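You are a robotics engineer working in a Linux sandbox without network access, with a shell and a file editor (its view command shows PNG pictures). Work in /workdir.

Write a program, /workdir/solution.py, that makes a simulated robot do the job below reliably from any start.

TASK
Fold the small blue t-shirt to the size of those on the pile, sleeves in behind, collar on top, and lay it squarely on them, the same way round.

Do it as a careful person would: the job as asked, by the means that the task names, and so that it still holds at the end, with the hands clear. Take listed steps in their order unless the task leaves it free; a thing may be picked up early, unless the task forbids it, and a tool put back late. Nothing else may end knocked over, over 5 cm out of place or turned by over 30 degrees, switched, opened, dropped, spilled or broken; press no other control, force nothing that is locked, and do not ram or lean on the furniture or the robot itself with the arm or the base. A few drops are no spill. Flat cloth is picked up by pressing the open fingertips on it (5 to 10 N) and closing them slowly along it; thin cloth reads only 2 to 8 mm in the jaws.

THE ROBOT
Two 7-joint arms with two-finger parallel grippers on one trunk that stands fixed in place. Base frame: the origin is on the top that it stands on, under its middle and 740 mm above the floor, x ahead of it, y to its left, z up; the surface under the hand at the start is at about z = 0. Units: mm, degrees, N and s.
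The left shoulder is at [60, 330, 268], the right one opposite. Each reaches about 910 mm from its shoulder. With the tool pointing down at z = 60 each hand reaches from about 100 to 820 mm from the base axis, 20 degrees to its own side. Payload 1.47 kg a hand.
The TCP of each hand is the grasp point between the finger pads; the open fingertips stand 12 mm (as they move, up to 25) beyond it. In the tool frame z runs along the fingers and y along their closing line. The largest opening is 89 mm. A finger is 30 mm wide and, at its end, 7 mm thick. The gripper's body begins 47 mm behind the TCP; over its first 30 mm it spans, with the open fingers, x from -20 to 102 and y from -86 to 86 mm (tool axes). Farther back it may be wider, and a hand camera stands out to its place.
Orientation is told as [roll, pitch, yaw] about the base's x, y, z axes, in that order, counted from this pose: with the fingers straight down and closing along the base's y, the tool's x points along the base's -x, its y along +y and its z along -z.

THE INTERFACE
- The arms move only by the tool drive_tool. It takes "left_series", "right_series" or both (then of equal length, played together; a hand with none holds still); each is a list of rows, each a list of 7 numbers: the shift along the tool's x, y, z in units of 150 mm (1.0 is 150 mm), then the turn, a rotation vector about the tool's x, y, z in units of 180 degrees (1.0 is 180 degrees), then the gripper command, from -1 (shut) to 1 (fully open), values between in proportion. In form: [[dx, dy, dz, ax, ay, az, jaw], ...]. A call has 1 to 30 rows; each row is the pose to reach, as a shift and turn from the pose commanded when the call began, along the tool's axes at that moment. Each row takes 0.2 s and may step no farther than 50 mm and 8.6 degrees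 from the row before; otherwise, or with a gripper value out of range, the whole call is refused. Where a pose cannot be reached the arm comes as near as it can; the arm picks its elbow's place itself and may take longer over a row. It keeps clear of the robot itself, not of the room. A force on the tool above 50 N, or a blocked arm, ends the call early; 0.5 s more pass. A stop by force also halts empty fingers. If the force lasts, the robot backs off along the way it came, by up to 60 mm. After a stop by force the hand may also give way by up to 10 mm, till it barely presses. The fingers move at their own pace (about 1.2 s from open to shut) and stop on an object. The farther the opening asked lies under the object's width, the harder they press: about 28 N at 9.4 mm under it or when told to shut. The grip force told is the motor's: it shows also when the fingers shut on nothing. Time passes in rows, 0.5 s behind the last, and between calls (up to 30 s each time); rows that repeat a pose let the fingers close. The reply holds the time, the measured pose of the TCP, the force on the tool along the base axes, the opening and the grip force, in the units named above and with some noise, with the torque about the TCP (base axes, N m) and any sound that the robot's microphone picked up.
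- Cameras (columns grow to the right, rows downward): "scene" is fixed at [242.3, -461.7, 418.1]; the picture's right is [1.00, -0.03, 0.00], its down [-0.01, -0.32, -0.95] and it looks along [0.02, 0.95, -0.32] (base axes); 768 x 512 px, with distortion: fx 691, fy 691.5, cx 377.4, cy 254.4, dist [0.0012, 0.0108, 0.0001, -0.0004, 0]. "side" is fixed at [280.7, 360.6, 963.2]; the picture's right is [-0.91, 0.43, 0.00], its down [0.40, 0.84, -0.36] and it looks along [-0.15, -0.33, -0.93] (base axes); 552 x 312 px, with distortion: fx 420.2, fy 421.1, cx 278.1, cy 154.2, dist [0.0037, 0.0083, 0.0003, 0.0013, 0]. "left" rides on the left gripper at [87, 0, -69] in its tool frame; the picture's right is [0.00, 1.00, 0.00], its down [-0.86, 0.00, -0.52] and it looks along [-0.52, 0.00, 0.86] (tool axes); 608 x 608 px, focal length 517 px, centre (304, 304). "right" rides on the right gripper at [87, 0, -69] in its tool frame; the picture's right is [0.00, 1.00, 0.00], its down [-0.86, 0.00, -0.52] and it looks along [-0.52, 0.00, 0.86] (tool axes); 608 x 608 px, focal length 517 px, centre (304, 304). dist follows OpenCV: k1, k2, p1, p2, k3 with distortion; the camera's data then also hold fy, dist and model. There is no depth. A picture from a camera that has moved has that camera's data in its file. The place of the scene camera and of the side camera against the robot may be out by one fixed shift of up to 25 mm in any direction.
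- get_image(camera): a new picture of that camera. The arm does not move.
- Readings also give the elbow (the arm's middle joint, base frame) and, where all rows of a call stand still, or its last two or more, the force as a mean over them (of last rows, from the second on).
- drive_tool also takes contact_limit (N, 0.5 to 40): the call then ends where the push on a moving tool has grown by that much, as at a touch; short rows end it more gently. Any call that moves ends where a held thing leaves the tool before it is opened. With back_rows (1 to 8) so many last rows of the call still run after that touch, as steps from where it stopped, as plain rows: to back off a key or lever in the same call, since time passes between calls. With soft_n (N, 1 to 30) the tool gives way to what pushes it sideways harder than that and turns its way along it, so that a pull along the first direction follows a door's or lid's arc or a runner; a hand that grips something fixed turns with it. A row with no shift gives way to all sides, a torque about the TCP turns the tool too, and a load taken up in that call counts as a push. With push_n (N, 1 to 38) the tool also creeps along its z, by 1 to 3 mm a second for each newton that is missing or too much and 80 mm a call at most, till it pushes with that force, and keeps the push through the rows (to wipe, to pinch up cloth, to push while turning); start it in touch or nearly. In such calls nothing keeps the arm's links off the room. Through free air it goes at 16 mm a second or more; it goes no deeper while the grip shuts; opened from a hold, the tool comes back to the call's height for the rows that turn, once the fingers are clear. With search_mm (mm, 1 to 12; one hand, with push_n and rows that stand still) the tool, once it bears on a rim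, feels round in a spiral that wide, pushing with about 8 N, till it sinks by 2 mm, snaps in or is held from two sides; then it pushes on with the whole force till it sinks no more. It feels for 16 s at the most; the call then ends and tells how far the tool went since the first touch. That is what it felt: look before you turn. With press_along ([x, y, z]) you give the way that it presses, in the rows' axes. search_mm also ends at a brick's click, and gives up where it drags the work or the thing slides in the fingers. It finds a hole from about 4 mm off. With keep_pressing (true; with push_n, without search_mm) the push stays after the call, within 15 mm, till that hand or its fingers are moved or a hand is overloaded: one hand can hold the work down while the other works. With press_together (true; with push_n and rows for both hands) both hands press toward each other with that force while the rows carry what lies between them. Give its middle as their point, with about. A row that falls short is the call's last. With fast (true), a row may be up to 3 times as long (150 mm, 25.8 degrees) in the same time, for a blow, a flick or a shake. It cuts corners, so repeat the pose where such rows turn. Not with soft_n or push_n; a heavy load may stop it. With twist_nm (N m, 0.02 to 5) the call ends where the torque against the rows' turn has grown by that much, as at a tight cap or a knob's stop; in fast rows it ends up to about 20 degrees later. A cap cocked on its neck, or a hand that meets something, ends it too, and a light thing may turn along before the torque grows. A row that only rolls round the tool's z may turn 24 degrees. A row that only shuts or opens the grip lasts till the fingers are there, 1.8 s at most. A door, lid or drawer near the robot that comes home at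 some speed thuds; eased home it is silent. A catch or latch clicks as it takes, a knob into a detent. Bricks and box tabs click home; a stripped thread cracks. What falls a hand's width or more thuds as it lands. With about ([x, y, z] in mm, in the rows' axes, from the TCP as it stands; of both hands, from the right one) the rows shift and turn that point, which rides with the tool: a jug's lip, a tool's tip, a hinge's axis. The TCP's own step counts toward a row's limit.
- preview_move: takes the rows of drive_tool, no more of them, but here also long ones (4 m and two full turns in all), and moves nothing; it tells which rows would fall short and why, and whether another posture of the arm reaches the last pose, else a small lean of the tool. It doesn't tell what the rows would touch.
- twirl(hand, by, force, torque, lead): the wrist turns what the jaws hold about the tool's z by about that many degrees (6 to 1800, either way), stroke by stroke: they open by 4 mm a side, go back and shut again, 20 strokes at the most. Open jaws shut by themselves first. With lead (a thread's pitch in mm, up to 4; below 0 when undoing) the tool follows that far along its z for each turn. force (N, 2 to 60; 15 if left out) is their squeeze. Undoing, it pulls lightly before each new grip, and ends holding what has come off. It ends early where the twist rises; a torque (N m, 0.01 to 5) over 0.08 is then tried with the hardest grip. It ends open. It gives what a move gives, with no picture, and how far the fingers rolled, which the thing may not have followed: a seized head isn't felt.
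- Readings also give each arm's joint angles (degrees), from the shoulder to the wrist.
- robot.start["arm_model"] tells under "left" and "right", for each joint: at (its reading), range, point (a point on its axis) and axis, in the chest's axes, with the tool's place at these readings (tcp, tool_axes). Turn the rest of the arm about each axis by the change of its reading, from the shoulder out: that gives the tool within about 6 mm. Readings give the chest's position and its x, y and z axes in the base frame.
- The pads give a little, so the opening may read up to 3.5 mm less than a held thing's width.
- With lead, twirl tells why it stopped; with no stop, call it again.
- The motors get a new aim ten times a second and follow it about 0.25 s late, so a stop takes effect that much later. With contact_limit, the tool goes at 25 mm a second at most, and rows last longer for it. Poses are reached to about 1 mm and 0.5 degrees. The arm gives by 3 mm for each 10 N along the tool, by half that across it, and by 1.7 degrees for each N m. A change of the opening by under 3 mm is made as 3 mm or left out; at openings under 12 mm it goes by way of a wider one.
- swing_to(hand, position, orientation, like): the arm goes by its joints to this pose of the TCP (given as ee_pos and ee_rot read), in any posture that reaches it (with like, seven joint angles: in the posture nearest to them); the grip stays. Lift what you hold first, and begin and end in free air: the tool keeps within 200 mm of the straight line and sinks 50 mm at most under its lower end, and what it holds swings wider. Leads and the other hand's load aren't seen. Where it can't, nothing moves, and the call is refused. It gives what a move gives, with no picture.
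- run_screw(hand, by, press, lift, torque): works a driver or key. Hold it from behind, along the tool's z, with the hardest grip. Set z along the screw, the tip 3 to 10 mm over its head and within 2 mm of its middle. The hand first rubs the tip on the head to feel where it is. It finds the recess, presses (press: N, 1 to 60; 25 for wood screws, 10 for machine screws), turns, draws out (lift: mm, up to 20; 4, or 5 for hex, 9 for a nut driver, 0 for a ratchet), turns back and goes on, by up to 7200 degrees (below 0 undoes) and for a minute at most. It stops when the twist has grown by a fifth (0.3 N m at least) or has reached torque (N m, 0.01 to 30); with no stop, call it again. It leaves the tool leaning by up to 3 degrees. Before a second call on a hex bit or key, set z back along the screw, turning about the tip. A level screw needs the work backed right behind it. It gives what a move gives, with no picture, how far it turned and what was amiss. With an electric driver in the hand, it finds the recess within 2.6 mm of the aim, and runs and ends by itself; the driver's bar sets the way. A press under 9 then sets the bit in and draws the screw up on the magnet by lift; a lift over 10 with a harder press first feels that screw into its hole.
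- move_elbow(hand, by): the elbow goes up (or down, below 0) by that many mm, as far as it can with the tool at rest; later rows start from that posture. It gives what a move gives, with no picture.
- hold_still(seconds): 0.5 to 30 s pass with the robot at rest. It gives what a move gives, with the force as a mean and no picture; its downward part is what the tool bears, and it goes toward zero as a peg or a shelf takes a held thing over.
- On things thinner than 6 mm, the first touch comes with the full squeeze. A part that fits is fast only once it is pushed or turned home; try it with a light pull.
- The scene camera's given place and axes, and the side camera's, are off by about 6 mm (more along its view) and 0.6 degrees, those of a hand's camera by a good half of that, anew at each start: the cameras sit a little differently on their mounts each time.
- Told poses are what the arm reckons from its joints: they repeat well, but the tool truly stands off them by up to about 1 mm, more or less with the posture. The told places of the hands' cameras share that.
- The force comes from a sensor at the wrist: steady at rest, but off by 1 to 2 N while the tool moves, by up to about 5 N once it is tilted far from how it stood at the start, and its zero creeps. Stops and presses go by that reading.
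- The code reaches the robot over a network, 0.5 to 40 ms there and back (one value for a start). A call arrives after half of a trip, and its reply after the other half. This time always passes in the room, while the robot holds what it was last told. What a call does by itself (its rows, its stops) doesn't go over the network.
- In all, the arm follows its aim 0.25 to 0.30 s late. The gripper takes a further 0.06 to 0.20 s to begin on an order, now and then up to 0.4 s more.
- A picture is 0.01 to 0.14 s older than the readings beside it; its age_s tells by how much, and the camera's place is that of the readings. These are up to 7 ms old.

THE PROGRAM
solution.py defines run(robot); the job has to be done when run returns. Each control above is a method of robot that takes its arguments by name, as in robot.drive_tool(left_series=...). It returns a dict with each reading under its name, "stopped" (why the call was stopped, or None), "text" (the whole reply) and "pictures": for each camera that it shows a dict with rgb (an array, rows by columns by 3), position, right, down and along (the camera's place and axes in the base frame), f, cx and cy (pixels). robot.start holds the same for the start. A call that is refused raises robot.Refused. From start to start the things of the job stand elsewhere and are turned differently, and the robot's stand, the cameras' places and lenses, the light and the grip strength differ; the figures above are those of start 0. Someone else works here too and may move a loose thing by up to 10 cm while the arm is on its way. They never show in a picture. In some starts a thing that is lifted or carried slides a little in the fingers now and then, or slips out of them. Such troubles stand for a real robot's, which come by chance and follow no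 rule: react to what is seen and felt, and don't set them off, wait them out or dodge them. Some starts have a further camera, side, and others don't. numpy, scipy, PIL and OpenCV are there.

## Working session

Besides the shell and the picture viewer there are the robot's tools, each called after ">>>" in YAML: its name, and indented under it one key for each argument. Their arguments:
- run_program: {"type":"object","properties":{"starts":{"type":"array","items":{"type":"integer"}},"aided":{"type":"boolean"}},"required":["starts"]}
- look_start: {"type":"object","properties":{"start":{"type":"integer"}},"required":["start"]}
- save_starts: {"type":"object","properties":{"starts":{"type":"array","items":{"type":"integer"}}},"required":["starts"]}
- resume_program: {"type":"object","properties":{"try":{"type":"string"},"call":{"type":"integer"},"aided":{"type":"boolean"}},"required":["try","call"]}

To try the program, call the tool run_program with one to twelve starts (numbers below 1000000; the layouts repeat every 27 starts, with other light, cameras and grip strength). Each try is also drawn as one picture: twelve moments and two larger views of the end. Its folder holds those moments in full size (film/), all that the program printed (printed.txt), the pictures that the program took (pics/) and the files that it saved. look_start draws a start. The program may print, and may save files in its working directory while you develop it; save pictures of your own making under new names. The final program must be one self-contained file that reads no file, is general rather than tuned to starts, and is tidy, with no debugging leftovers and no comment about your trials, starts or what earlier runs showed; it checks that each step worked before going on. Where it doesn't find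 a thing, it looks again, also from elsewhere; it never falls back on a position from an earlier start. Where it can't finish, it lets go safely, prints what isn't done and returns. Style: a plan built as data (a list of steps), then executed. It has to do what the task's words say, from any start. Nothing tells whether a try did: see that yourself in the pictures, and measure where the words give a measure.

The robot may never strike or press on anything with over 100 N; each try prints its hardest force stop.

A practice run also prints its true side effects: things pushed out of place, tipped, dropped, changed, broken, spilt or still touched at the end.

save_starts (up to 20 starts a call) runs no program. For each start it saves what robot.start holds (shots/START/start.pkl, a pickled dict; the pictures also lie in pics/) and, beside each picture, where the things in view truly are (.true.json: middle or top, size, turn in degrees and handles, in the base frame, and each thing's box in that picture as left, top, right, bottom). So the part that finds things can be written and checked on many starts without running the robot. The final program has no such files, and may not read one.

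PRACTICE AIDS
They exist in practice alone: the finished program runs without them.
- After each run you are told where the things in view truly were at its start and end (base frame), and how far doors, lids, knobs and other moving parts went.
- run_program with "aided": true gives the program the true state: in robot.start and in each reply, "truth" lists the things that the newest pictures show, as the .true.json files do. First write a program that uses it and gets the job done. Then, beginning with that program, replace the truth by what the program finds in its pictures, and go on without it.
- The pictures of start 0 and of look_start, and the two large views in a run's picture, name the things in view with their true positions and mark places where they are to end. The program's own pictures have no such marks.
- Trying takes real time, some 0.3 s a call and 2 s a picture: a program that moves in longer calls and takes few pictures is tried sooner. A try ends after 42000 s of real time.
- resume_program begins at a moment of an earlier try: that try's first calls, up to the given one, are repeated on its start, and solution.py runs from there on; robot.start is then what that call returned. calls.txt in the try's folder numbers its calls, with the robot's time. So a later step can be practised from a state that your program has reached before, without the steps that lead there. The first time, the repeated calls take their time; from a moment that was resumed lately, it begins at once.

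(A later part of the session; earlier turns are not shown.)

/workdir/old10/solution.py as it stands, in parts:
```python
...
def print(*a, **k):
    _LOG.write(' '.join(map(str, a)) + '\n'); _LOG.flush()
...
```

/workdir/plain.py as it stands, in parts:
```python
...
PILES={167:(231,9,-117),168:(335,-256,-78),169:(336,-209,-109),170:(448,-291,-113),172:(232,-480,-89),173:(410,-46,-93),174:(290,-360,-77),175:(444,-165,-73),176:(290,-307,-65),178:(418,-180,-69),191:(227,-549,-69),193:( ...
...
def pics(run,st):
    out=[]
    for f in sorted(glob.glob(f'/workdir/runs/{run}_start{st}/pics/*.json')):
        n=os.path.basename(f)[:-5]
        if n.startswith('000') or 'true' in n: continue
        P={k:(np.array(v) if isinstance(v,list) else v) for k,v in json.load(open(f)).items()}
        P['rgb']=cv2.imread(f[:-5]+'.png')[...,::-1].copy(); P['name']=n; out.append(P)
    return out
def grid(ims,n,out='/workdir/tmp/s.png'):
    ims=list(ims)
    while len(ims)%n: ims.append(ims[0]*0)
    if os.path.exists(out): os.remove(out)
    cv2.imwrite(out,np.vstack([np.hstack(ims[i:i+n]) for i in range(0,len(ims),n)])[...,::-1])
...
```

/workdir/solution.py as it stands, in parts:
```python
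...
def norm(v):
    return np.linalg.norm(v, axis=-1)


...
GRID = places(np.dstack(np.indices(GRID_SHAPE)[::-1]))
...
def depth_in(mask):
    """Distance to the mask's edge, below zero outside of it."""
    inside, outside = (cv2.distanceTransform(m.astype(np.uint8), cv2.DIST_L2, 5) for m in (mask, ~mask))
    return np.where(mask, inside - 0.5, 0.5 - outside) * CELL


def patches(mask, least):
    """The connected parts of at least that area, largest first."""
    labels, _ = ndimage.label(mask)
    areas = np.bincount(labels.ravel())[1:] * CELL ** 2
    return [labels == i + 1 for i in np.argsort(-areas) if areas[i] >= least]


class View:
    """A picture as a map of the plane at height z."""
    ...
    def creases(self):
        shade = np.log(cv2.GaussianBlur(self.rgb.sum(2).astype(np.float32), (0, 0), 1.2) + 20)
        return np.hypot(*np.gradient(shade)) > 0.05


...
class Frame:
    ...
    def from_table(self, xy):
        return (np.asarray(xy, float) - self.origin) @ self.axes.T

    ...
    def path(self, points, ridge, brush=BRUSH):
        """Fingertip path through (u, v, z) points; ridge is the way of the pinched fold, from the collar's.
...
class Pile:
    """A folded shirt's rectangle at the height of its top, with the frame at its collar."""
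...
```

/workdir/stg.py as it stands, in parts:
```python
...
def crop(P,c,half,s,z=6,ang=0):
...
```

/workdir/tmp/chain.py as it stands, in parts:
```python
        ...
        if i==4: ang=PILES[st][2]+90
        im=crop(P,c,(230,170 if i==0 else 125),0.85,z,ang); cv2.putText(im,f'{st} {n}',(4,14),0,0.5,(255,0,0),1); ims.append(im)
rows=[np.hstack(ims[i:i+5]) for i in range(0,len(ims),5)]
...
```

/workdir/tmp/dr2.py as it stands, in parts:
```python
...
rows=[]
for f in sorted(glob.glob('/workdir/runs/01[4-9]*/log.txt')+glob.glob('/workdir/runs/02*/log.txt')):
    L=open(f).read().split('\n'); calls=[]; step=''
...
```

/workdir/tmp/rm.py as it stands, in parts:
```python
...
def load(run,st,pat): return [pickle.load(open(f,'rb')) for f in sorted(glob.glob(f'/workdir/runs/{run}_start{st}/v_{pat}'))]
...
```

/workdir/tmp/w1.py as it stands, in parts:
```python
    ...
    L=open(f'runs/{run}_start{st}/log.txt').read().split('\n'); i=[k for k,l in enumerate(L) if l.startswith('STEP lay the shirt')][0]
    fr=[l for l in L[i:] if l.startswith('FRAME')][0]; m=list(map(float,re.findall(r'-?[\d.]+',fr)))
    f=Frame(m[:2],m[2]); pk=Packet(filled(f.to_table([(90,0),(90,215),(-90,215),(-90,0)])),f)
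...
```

View /workdir/tmp/s.png

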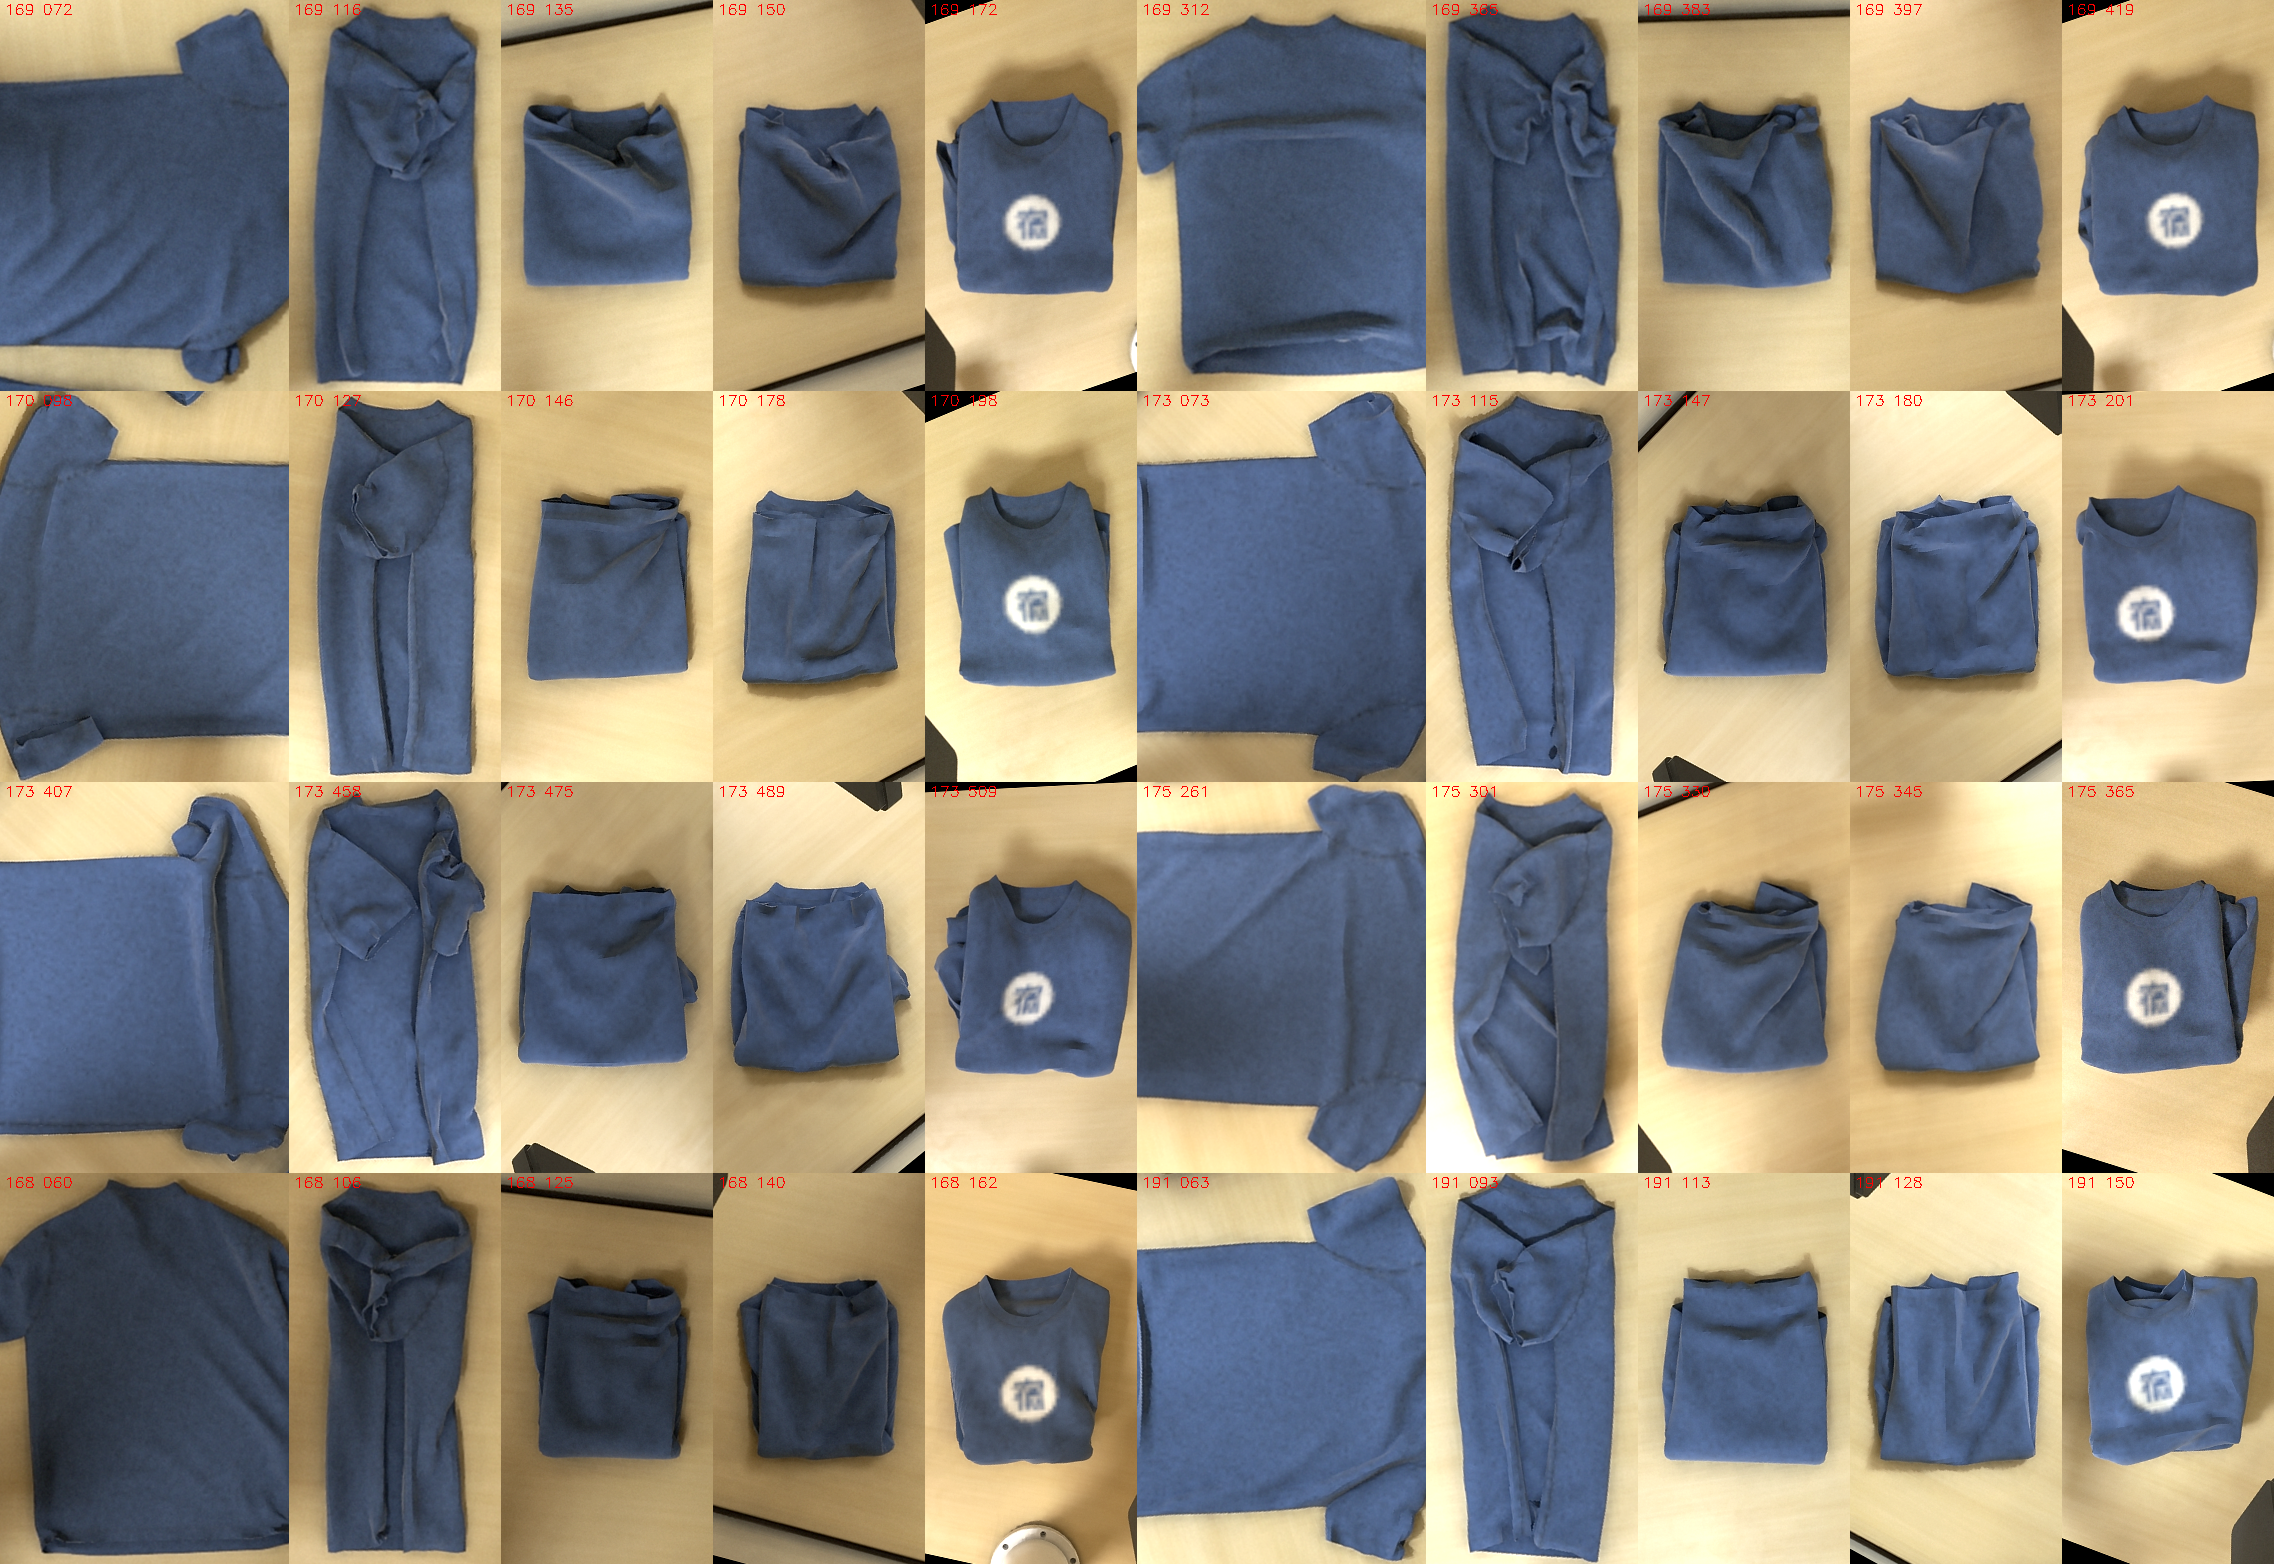

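```bash
cd /workdir && cat > tmp/cre.py <<'EOF'
import sys; sys.path.insert(0,'/workdir')
import solution as S
from plain import *
L=[]
def metrics(P,ref,xy):
    v=S.View(P,ref.height+25); f=S.patches(v.cloth,6000); p=min(f,key=lambda p: norm(S.GRID[p]-xy).min()); q=S.Pile(v,p,ref.height+25)
    if q.logo is None: return None
    u,w=np.moveaxis(ref.frame.from_table(S.GRID)-ref.frame.from_table(q.logo),-1,0)
    base=(S.depth_in(p)>20)&(S.depth_in(q.print)<-9)&(np.abs(u)<68)&(w>-63); c=v.creases()
    return [int((c&base&(w<b)).sum()*4) for b in(47,20)]+[round(q.print.sum()/ref.print.sum(),2)]
def ref_of(P,xy,z=58.):
    v=S.View(P,z); p=min(S.patches(v.cloth,6000),key=lambda p: norm(S.GRID[p]-xy).min()); return S.Pile(v,p,z)
for d in sorted(glob.glob('/workdir/runs/02[0-3]_start*')):
    l=[x for x in open(d+'/log.txt') if x.startswith('PILE')][0]; m=re.findall(r'-?[\d.]+',l); xy=np.array([float(m[0]),float(m[1])])
    ref=ref_of(pickle.load(open(sorted(glob.glob(d+'/v_*find_pile_*'))[0],'rb')),xy)
    for f in sorted(glob.glob(d+'/v_*settle_[lr]*')+glob.glob(d+'/v_*check_pile_[lr]*')):
        P=pickle.load(open(f,'rb')); m=metrics(P,ref,xy)
        if m: L.append((m,d.split('start')[1]+' '+f.split('/')[-1][2:5],crop(P,xy,(135,120),1,80,ref.frame.angle)))
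for st,ns in {167:'172',168:'162',169:'172 419',170:'198',172:'180 401',173:'201 509',174:'350',175:'173 365',176:'169',178:'372 584',191:'150',193:'319 511'}.items():
    ps={P['name'][:3]:P for P in pics('024',st)}; xy=np.array(PILES[st][:2],float); ref=ref_of(ps.get('009'),xy)
    for n in ns.split(): L.append((metrics(ps[n],ref,xy),f'{st} {n}',crop(ps[n],xy,(135,120),1,80,ref.frame.angle)))
L.sort(key=lambda e:-e[0][0]); ims=[]
for m,n,im in L[:32]: cv2.putText(im,n,(2,12),0,0.45,(255,0,0),1); cv2.putText(im,str(m),(2,264),0,0.5,(255,0,0),2); ims.append(im)
print(len(L)); grid(ims,8)
EOF
python3 tmp/cre.py
```

```text
86
```

View /workdir/tmp/s.png

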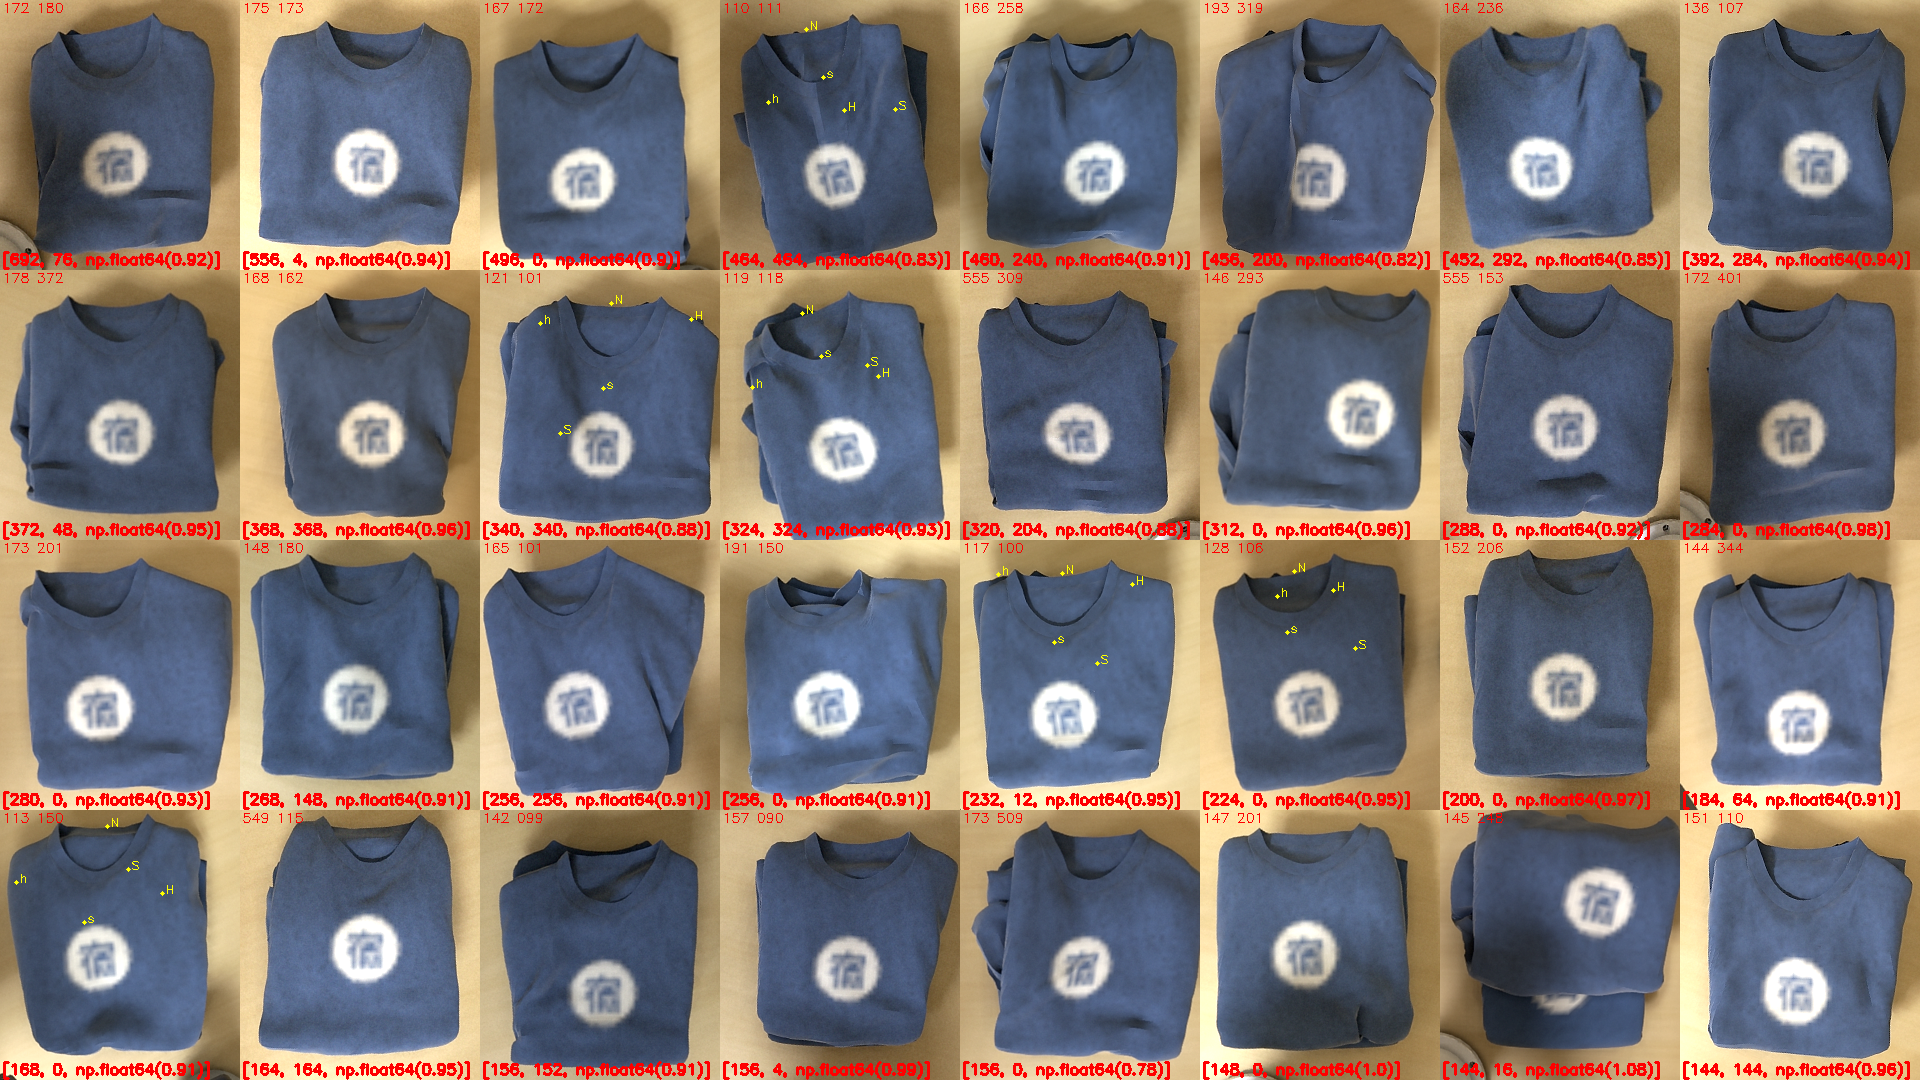

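```bash
cd /workdir && ls && wc -l head.py base.py top.py plan.py folds.py job.py && cat final.sh mk.sh && cat head.py base.py
```

```text
__pycache__
air.py
base.py
dev.py
e1.py
e2.py
e3.py
e4.py
e5.py
e6.py
e7.py
ex.py
fake.py
fin.py
final.sh
folds.py
head.py
job.py
kin.py
lib0.py
log.txt
mk.sh
mv.py
old
old10
old11
old12
old13
old2
old3
old4
old5
old6
old7
old8
old9
pics
plain.py
plan.py
runs
sheet.py
shots
sm.py
solution.py
start0
stg.py
sub.py
summ.py
tmp
top.py
tv.py
var.py
vis0.py
    7 head.py
  248 base.py
  130 top.py
  208 plan.py
  353 folds.py
  679 job.py
 1625 total
#!/bin/bash
# builds the plain program
cat head.py base.py top.py plan.py folds.py job.py | grep -v '#D$' > "${1:-solution.py}"
python3 -m py_compile "${1:-solution.py}" && grep -n 'VAR\|traceback\|report\|print(' "${1:-solution.py}"
#!/bin/bash
cat "$@" dev.py > solution.py
"""Folds the small t-shirt and lays it on the pile.

The shirt is lifted by two ends and trailed out face down, its sides and sleeves are turned over onto its back, the hem is
brought up to the shoulders, and the packet is laid over onto the pile, which turns its collar up. Every step looks with a
hand's camera before and after it acts; where one goes wrong, the shirt is spread out anew.
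"""

import re
from itertools import combinations, permutations, product

import cv2
import numpy as np
from scipy import ndimage
from scipy.optimize import least_squares
from scipy.spatial import cKDTree
from scipy.spatial.transform import Rotation

HANDS = ("left", "right")
SIDE = {"left": 1, "right": -1}
OTHER = {"left": "right", "right": "left"}
TOOL_DOWN = np.diag([-1.0, 1.0, -1.0])
CAMERA_IN_TOOL = np.array([87.0, 0.0, -69.0])
CAMERA_SLANT = 31.1
OPEN = 89.0
BASES = {"left": np.array([60.0, 330.0, 268.0]), "right": np.array([60.0, -330.0, 268.0])}


def norm(v):
    return np.linalg.norm(v, axis=-1)


def unit(v):
    return v / np.maximum(norm(v)[..., None], 1e-9)


def heading(v):
    v = np.asarray(v, float)
    return np.degrees(np.arctan2(v[..., 1], v[..., 0]))


def toward(angle):
    return np.stack([np.cos(np.radians(angle)), np.sin(np.radians(angle))], -1)


def wrap(angle):
    return (angle + 180.0) % 360.0 - 180.0


def turned(v, angle):
    c, s = toward(angle)
    return np.asarray(v, float) @ np.array([[c, s], [-s, c]])


def tip_length(opening):  #D
    """How far the fingertips stand beyond the TCP."""  #D
    return np.sqrt(55.0 ** 2 - (opening / 2 - 9) ** 2) - 30.0  #D
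#D
#D
# A pose is [x, y, z, spin, lean x, lean y, opening]: spin is the heading of the hand's camera
# side, lean the angle from straight down times the way that the fingers point.

def pose(xy, z, spin, lean=(0, 0), opening=0.0):
    return np.array([xy[0], xy[1], z, spin, lean[0], lean[1], opening], float)


def changed(p, xy=None, z=None, spin=None, lean=None, opening=None):
    p = p.copy()
    for where, value in ((slice(0, 2), xy), (2, z), (3, spin), (slice(4, 6), lean), (6, opening)):
        if value is not None:
            p[where] = value
    return p


def axes_of(poses):
    """The tool's axes as columns, for one pose or an array of them."""
    flat = np.radians(np.reshape(poses, (-1, 7)))
    zero = np.zeros(len(flat))
    lean = Rotation.from_rotvec(np.c_[flat[:, 5], -flat[:, 4], zero])
    spin = Rotation.from_rotvec(np.c_[zero, zero, flat[:, 3] + np.pi])
    return ((lean * spin).as_matrix() @ TOOL_DOWN).reshape(np.shape(poses)[:-1] + (3, 3))


def bearing(hand, xy):
    return heading(np.asarray(xy)[..., :2] - BASES[hand][:2])


def eye(position, spin, pitch):
    """Pose that puts the camera at position, looking pitch degrees from straight down, over the fingers."""
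    p = pose((0, 0), 0, spin, toward(spin) * (CAMERA_SLANT - pitch), OPEN)
    p[:3] = np.asarray(position, float) - axes_of(p) @ CAMERA_IN_TOOL
    return p


PARKED = {hand: pose((310, 330 * SIDE[hand]), 480, 0, opening=OPEN) for hand in HANDS}
PARKED_JOINTS = [0, -34, 0, 105, 0, 110, 0]


class Setback(Exception):
    """A step did not work out; the shirt has to be spread out anew."""


class Miss(Exception):
    """The hands did not get to the cloth or caught none; the step can be tried again."""


class Arms:
    """Moves the hands through poses and keeps what was last commanded."""

    def __init__(self, robot):
        self.robot = robot
        self.reply = robot.start
        self.at = {}
        for hand in HANDS:
            opening = self.opening(hand)
            self.at[hand] = pose((0, 0), 0, 0, opening=0.0 if opening < 12 else opening)
            self.adopt(hand)

    def opening(self, hand):
        return self.reply[hand + "_opening"]

    def force(self, hand):
        return np.array(self.reply[hand + "_ft_force"])

    def position(self, hand):
        return np.array(self.reply[hand + "_ee_pos"], float)

    def adopt(self, hand):
        """Takes the measured pose as the commanded one."""
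        turn = Rotation.from_euler("xyz", self.reply[hand + "_ee_rot"], degrees=True).as_matrix()
        z = (turn @ TOOL_DOWN)[:, 2]
        lean = unit(z[:2]) * np.degrees(np.arccos(np.clip(-z[2], -1, 1)))
        upright = cv2.Rodrigues(np.radians([-lean[1], lean[0], 0.0]))[0] @ turn
        place = self.position(hand)
        if self.force(hand)[2] > 3:
            place[2] -= 0.3 * self.force(hand)[2]
        wound = bearing(hand, place) + SIDE[hand] * self.reply[hand + "_joint angles"][6]
        spin = wound + wrap(heading(upright[:, 0]) + 180 - wound)
        self.at[hand] = pose(place, place[2], spin, lean, self.at[hand][6])

    def rows(self, paths, step, turn):
        """Cuts the paths, which pass their way points together, into rows."""
        last = {h: self.at[h] for h in paths}
        rows = {h: [] for h in paths}
        for k in range(max(map(len, paths.values()))):
            goal = {h: path[min(k, len(path) - 1)] for h, path in paths.items()}
            count = 1
            for h in paths:
                d = goal[h] - last[h]
                angle = np.hypot(d[3], np.linalg.norm(d[4:6]))
                while True:
                    count = max(count, int(np.ceil(max(np.linalg.norm(d[:3]) / step, angle / turn) - 1e-6)))
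                    frames = axes_of(np.linspace(last[h], goal[h], count + 1))
                    cosine = min(np.trace(a.T @ b) for a, b in zip(frames, frames[1:])) / 2 - 0.5
                    if cosine > np.cos(np.radians(turn + 0.2)):
                        break
                    count += 1
            for h in paths:
                rows[h] += [last[h] + (goal[h] - last[h]) * i / count for i in range(1, count + 1)]
            last = goal
        return rows

    def series(self, rows, winding=False):
        """Poses as the rows of one call; winding counts their turns on past a half turn."""
        series = {}
        for hand, poses in rows.items():
            poses, frame = np.array(poses), axes_of(self.at[hand])
            turns = Rotation.from_matrix(frame.T @ axes_of(poses)).as_rotvec() / np.pi
            for i in range(1, len(turns) if winding else 0):
                turns[i] = min((turns[i], turns[i] - 2 * unit(turns[i])), key=lambda turn: norm(turn - turns[i - 1]))
            jaws = np.clip(2 * poses[:, 6] / OPEN - 1, -1, 1)
            series[hand + "_series"] = np.c_[(poses[:, :3] - self.at[hand][:3]) @ frame / 150, turns, jaws].tolist()
        return series

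    def shortfall(self, paths):
        """By how many mm and degrees the robot expects to fall short of the paths."""
        rows = {h: poses[:30] for h, poses in self.rows(paths, 600.0, 70.0).items()}
        try:
            text = self.robot.preview_move(**self.series(rows, winding=True))["text"]
        except self.robot.Refused:
            print('PREVIEW refused')  #D
            return 0.0
        if "fall short" in text: print('PREVIEW', text[:200].replace('\n', ' / '))  #D
        figures = re.findall(r"short by ([\d.]+) mm and ([\d.]+) degrees", text)
        return max([float(mm) + float(degrees) for mm, degrees in figures], default=50.0 * ("fall short" in text))

    def go(self, paths, step=48.0, turn=8.2, **options):
        """Plays the paths (hand: pose or list of poses); returns why it stopped early, or None."""
        rows = self.rows({h: p if isinstance(p, list) else [p] for h, p in paths.items()}, step, turn)
        for first in range(0, len(next(iter(rows.values()))), 30):
            part = {hand: poses[first:first + 30] for hand, poses in rows.items()}
            try:
                self.reply = self.robot.drive_tool(**self.series(part), **options)
            except self.robot.Refused as refusal:
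                return str(refusal)
            stopped = self.reply["stopped"]
            for hand, poses in part.items():
                self.at[hand] = poses[-1].copy()
                short = f"{hand} hand out of reach" in self.reply["text"]
                if stopped or short or "push_n" in options or norm(self.at[hand][:3] - self.position(hand)) > 8:
                    self.adopt(hand)
            if stopped:
                return stopped
        return None

    def parked(self, hand):
        return norm(self.position(hand) - PARKED[hand][:3]) < 15

    def straighten(self, hand):
        """Swings an arm into its parked posture if it has got stuck on the way or holds its elbow out of line."""
        joints = self.reply[hand + "_joint angles"]
        if self.parked(hand) and abs(self.reply[hand + "_elbow"][1] - BASES[hand][1]) < 45 and joints[5] > 0:
            return
        try:
            self.reply = self.robot.swing_to(hand=hand, position=PARKED[hand][:3].tolist(), orientation=[0, 0, 180],
                                             like=PARKED_JOINTS)
        except self.robot.Refused:
            print('SWING refused')  #D
            return
        self.adopt(hand)

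    def picture(self, camera):
        return self.robot.get_image(camera=camera)["pictures"][camera]


def project(picture, points):
    d = np.asarray(points, float) - picture["position"]
    depth = np.maximum(d @ picture["along"], 1e-3)
    return np.stack([picture["cx"] + picture["f"] * (d @ picture["right"]) / depth,
                     picture["cy"] + picture["f"] * (d @ picture["down"]) / depth], -1)


def on_plane(picture, pixels, z):  #D
    pixels = np.asarray(pixels, float)  #D
    rays = (picture["along"] + (pixels[..., :1] - picture["cx"]) / picture["f"] * picture["right"]  #D
            + (pixels[..., 1:] - picture["cy"]) / picture["f"] * picture["down"])  #D
    return (picture["position"] + rays * (z - picture["position"][2]) / rays[..., 2:])[..., :2]  #D
#D
#D
def finger_shade():
    mask = np.zeros((608, 608), np.uint8)
    left = np.array([[0, 445], [30, 383], [92, 383], [128, 495], [92, 608], [0, 608]])
    cv2.fillPoly(mask, [left, np.array([[608, 445], [572, 383], [490, 383], [457, 490], [495, 608], [608, 608]])], 1)
    return mask.astype(bool)


FINGERS = finger_shade()


def disc(radius):
    return cv2.getStructuringElement(cv2.MORPH_ELLIPSE, (2 * radius + 1, 2 * radius + 1))


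def blueness(rgb, blur):
    smooth = cv2.GaussianBlur(rgb.astype(np.float32), (0, 0), blur)
    return (smooth[..., 2] - smooth[..., 0]) / (smooth[..., 2] + smooth[..., 0] + 12), smooth.max(2)
```

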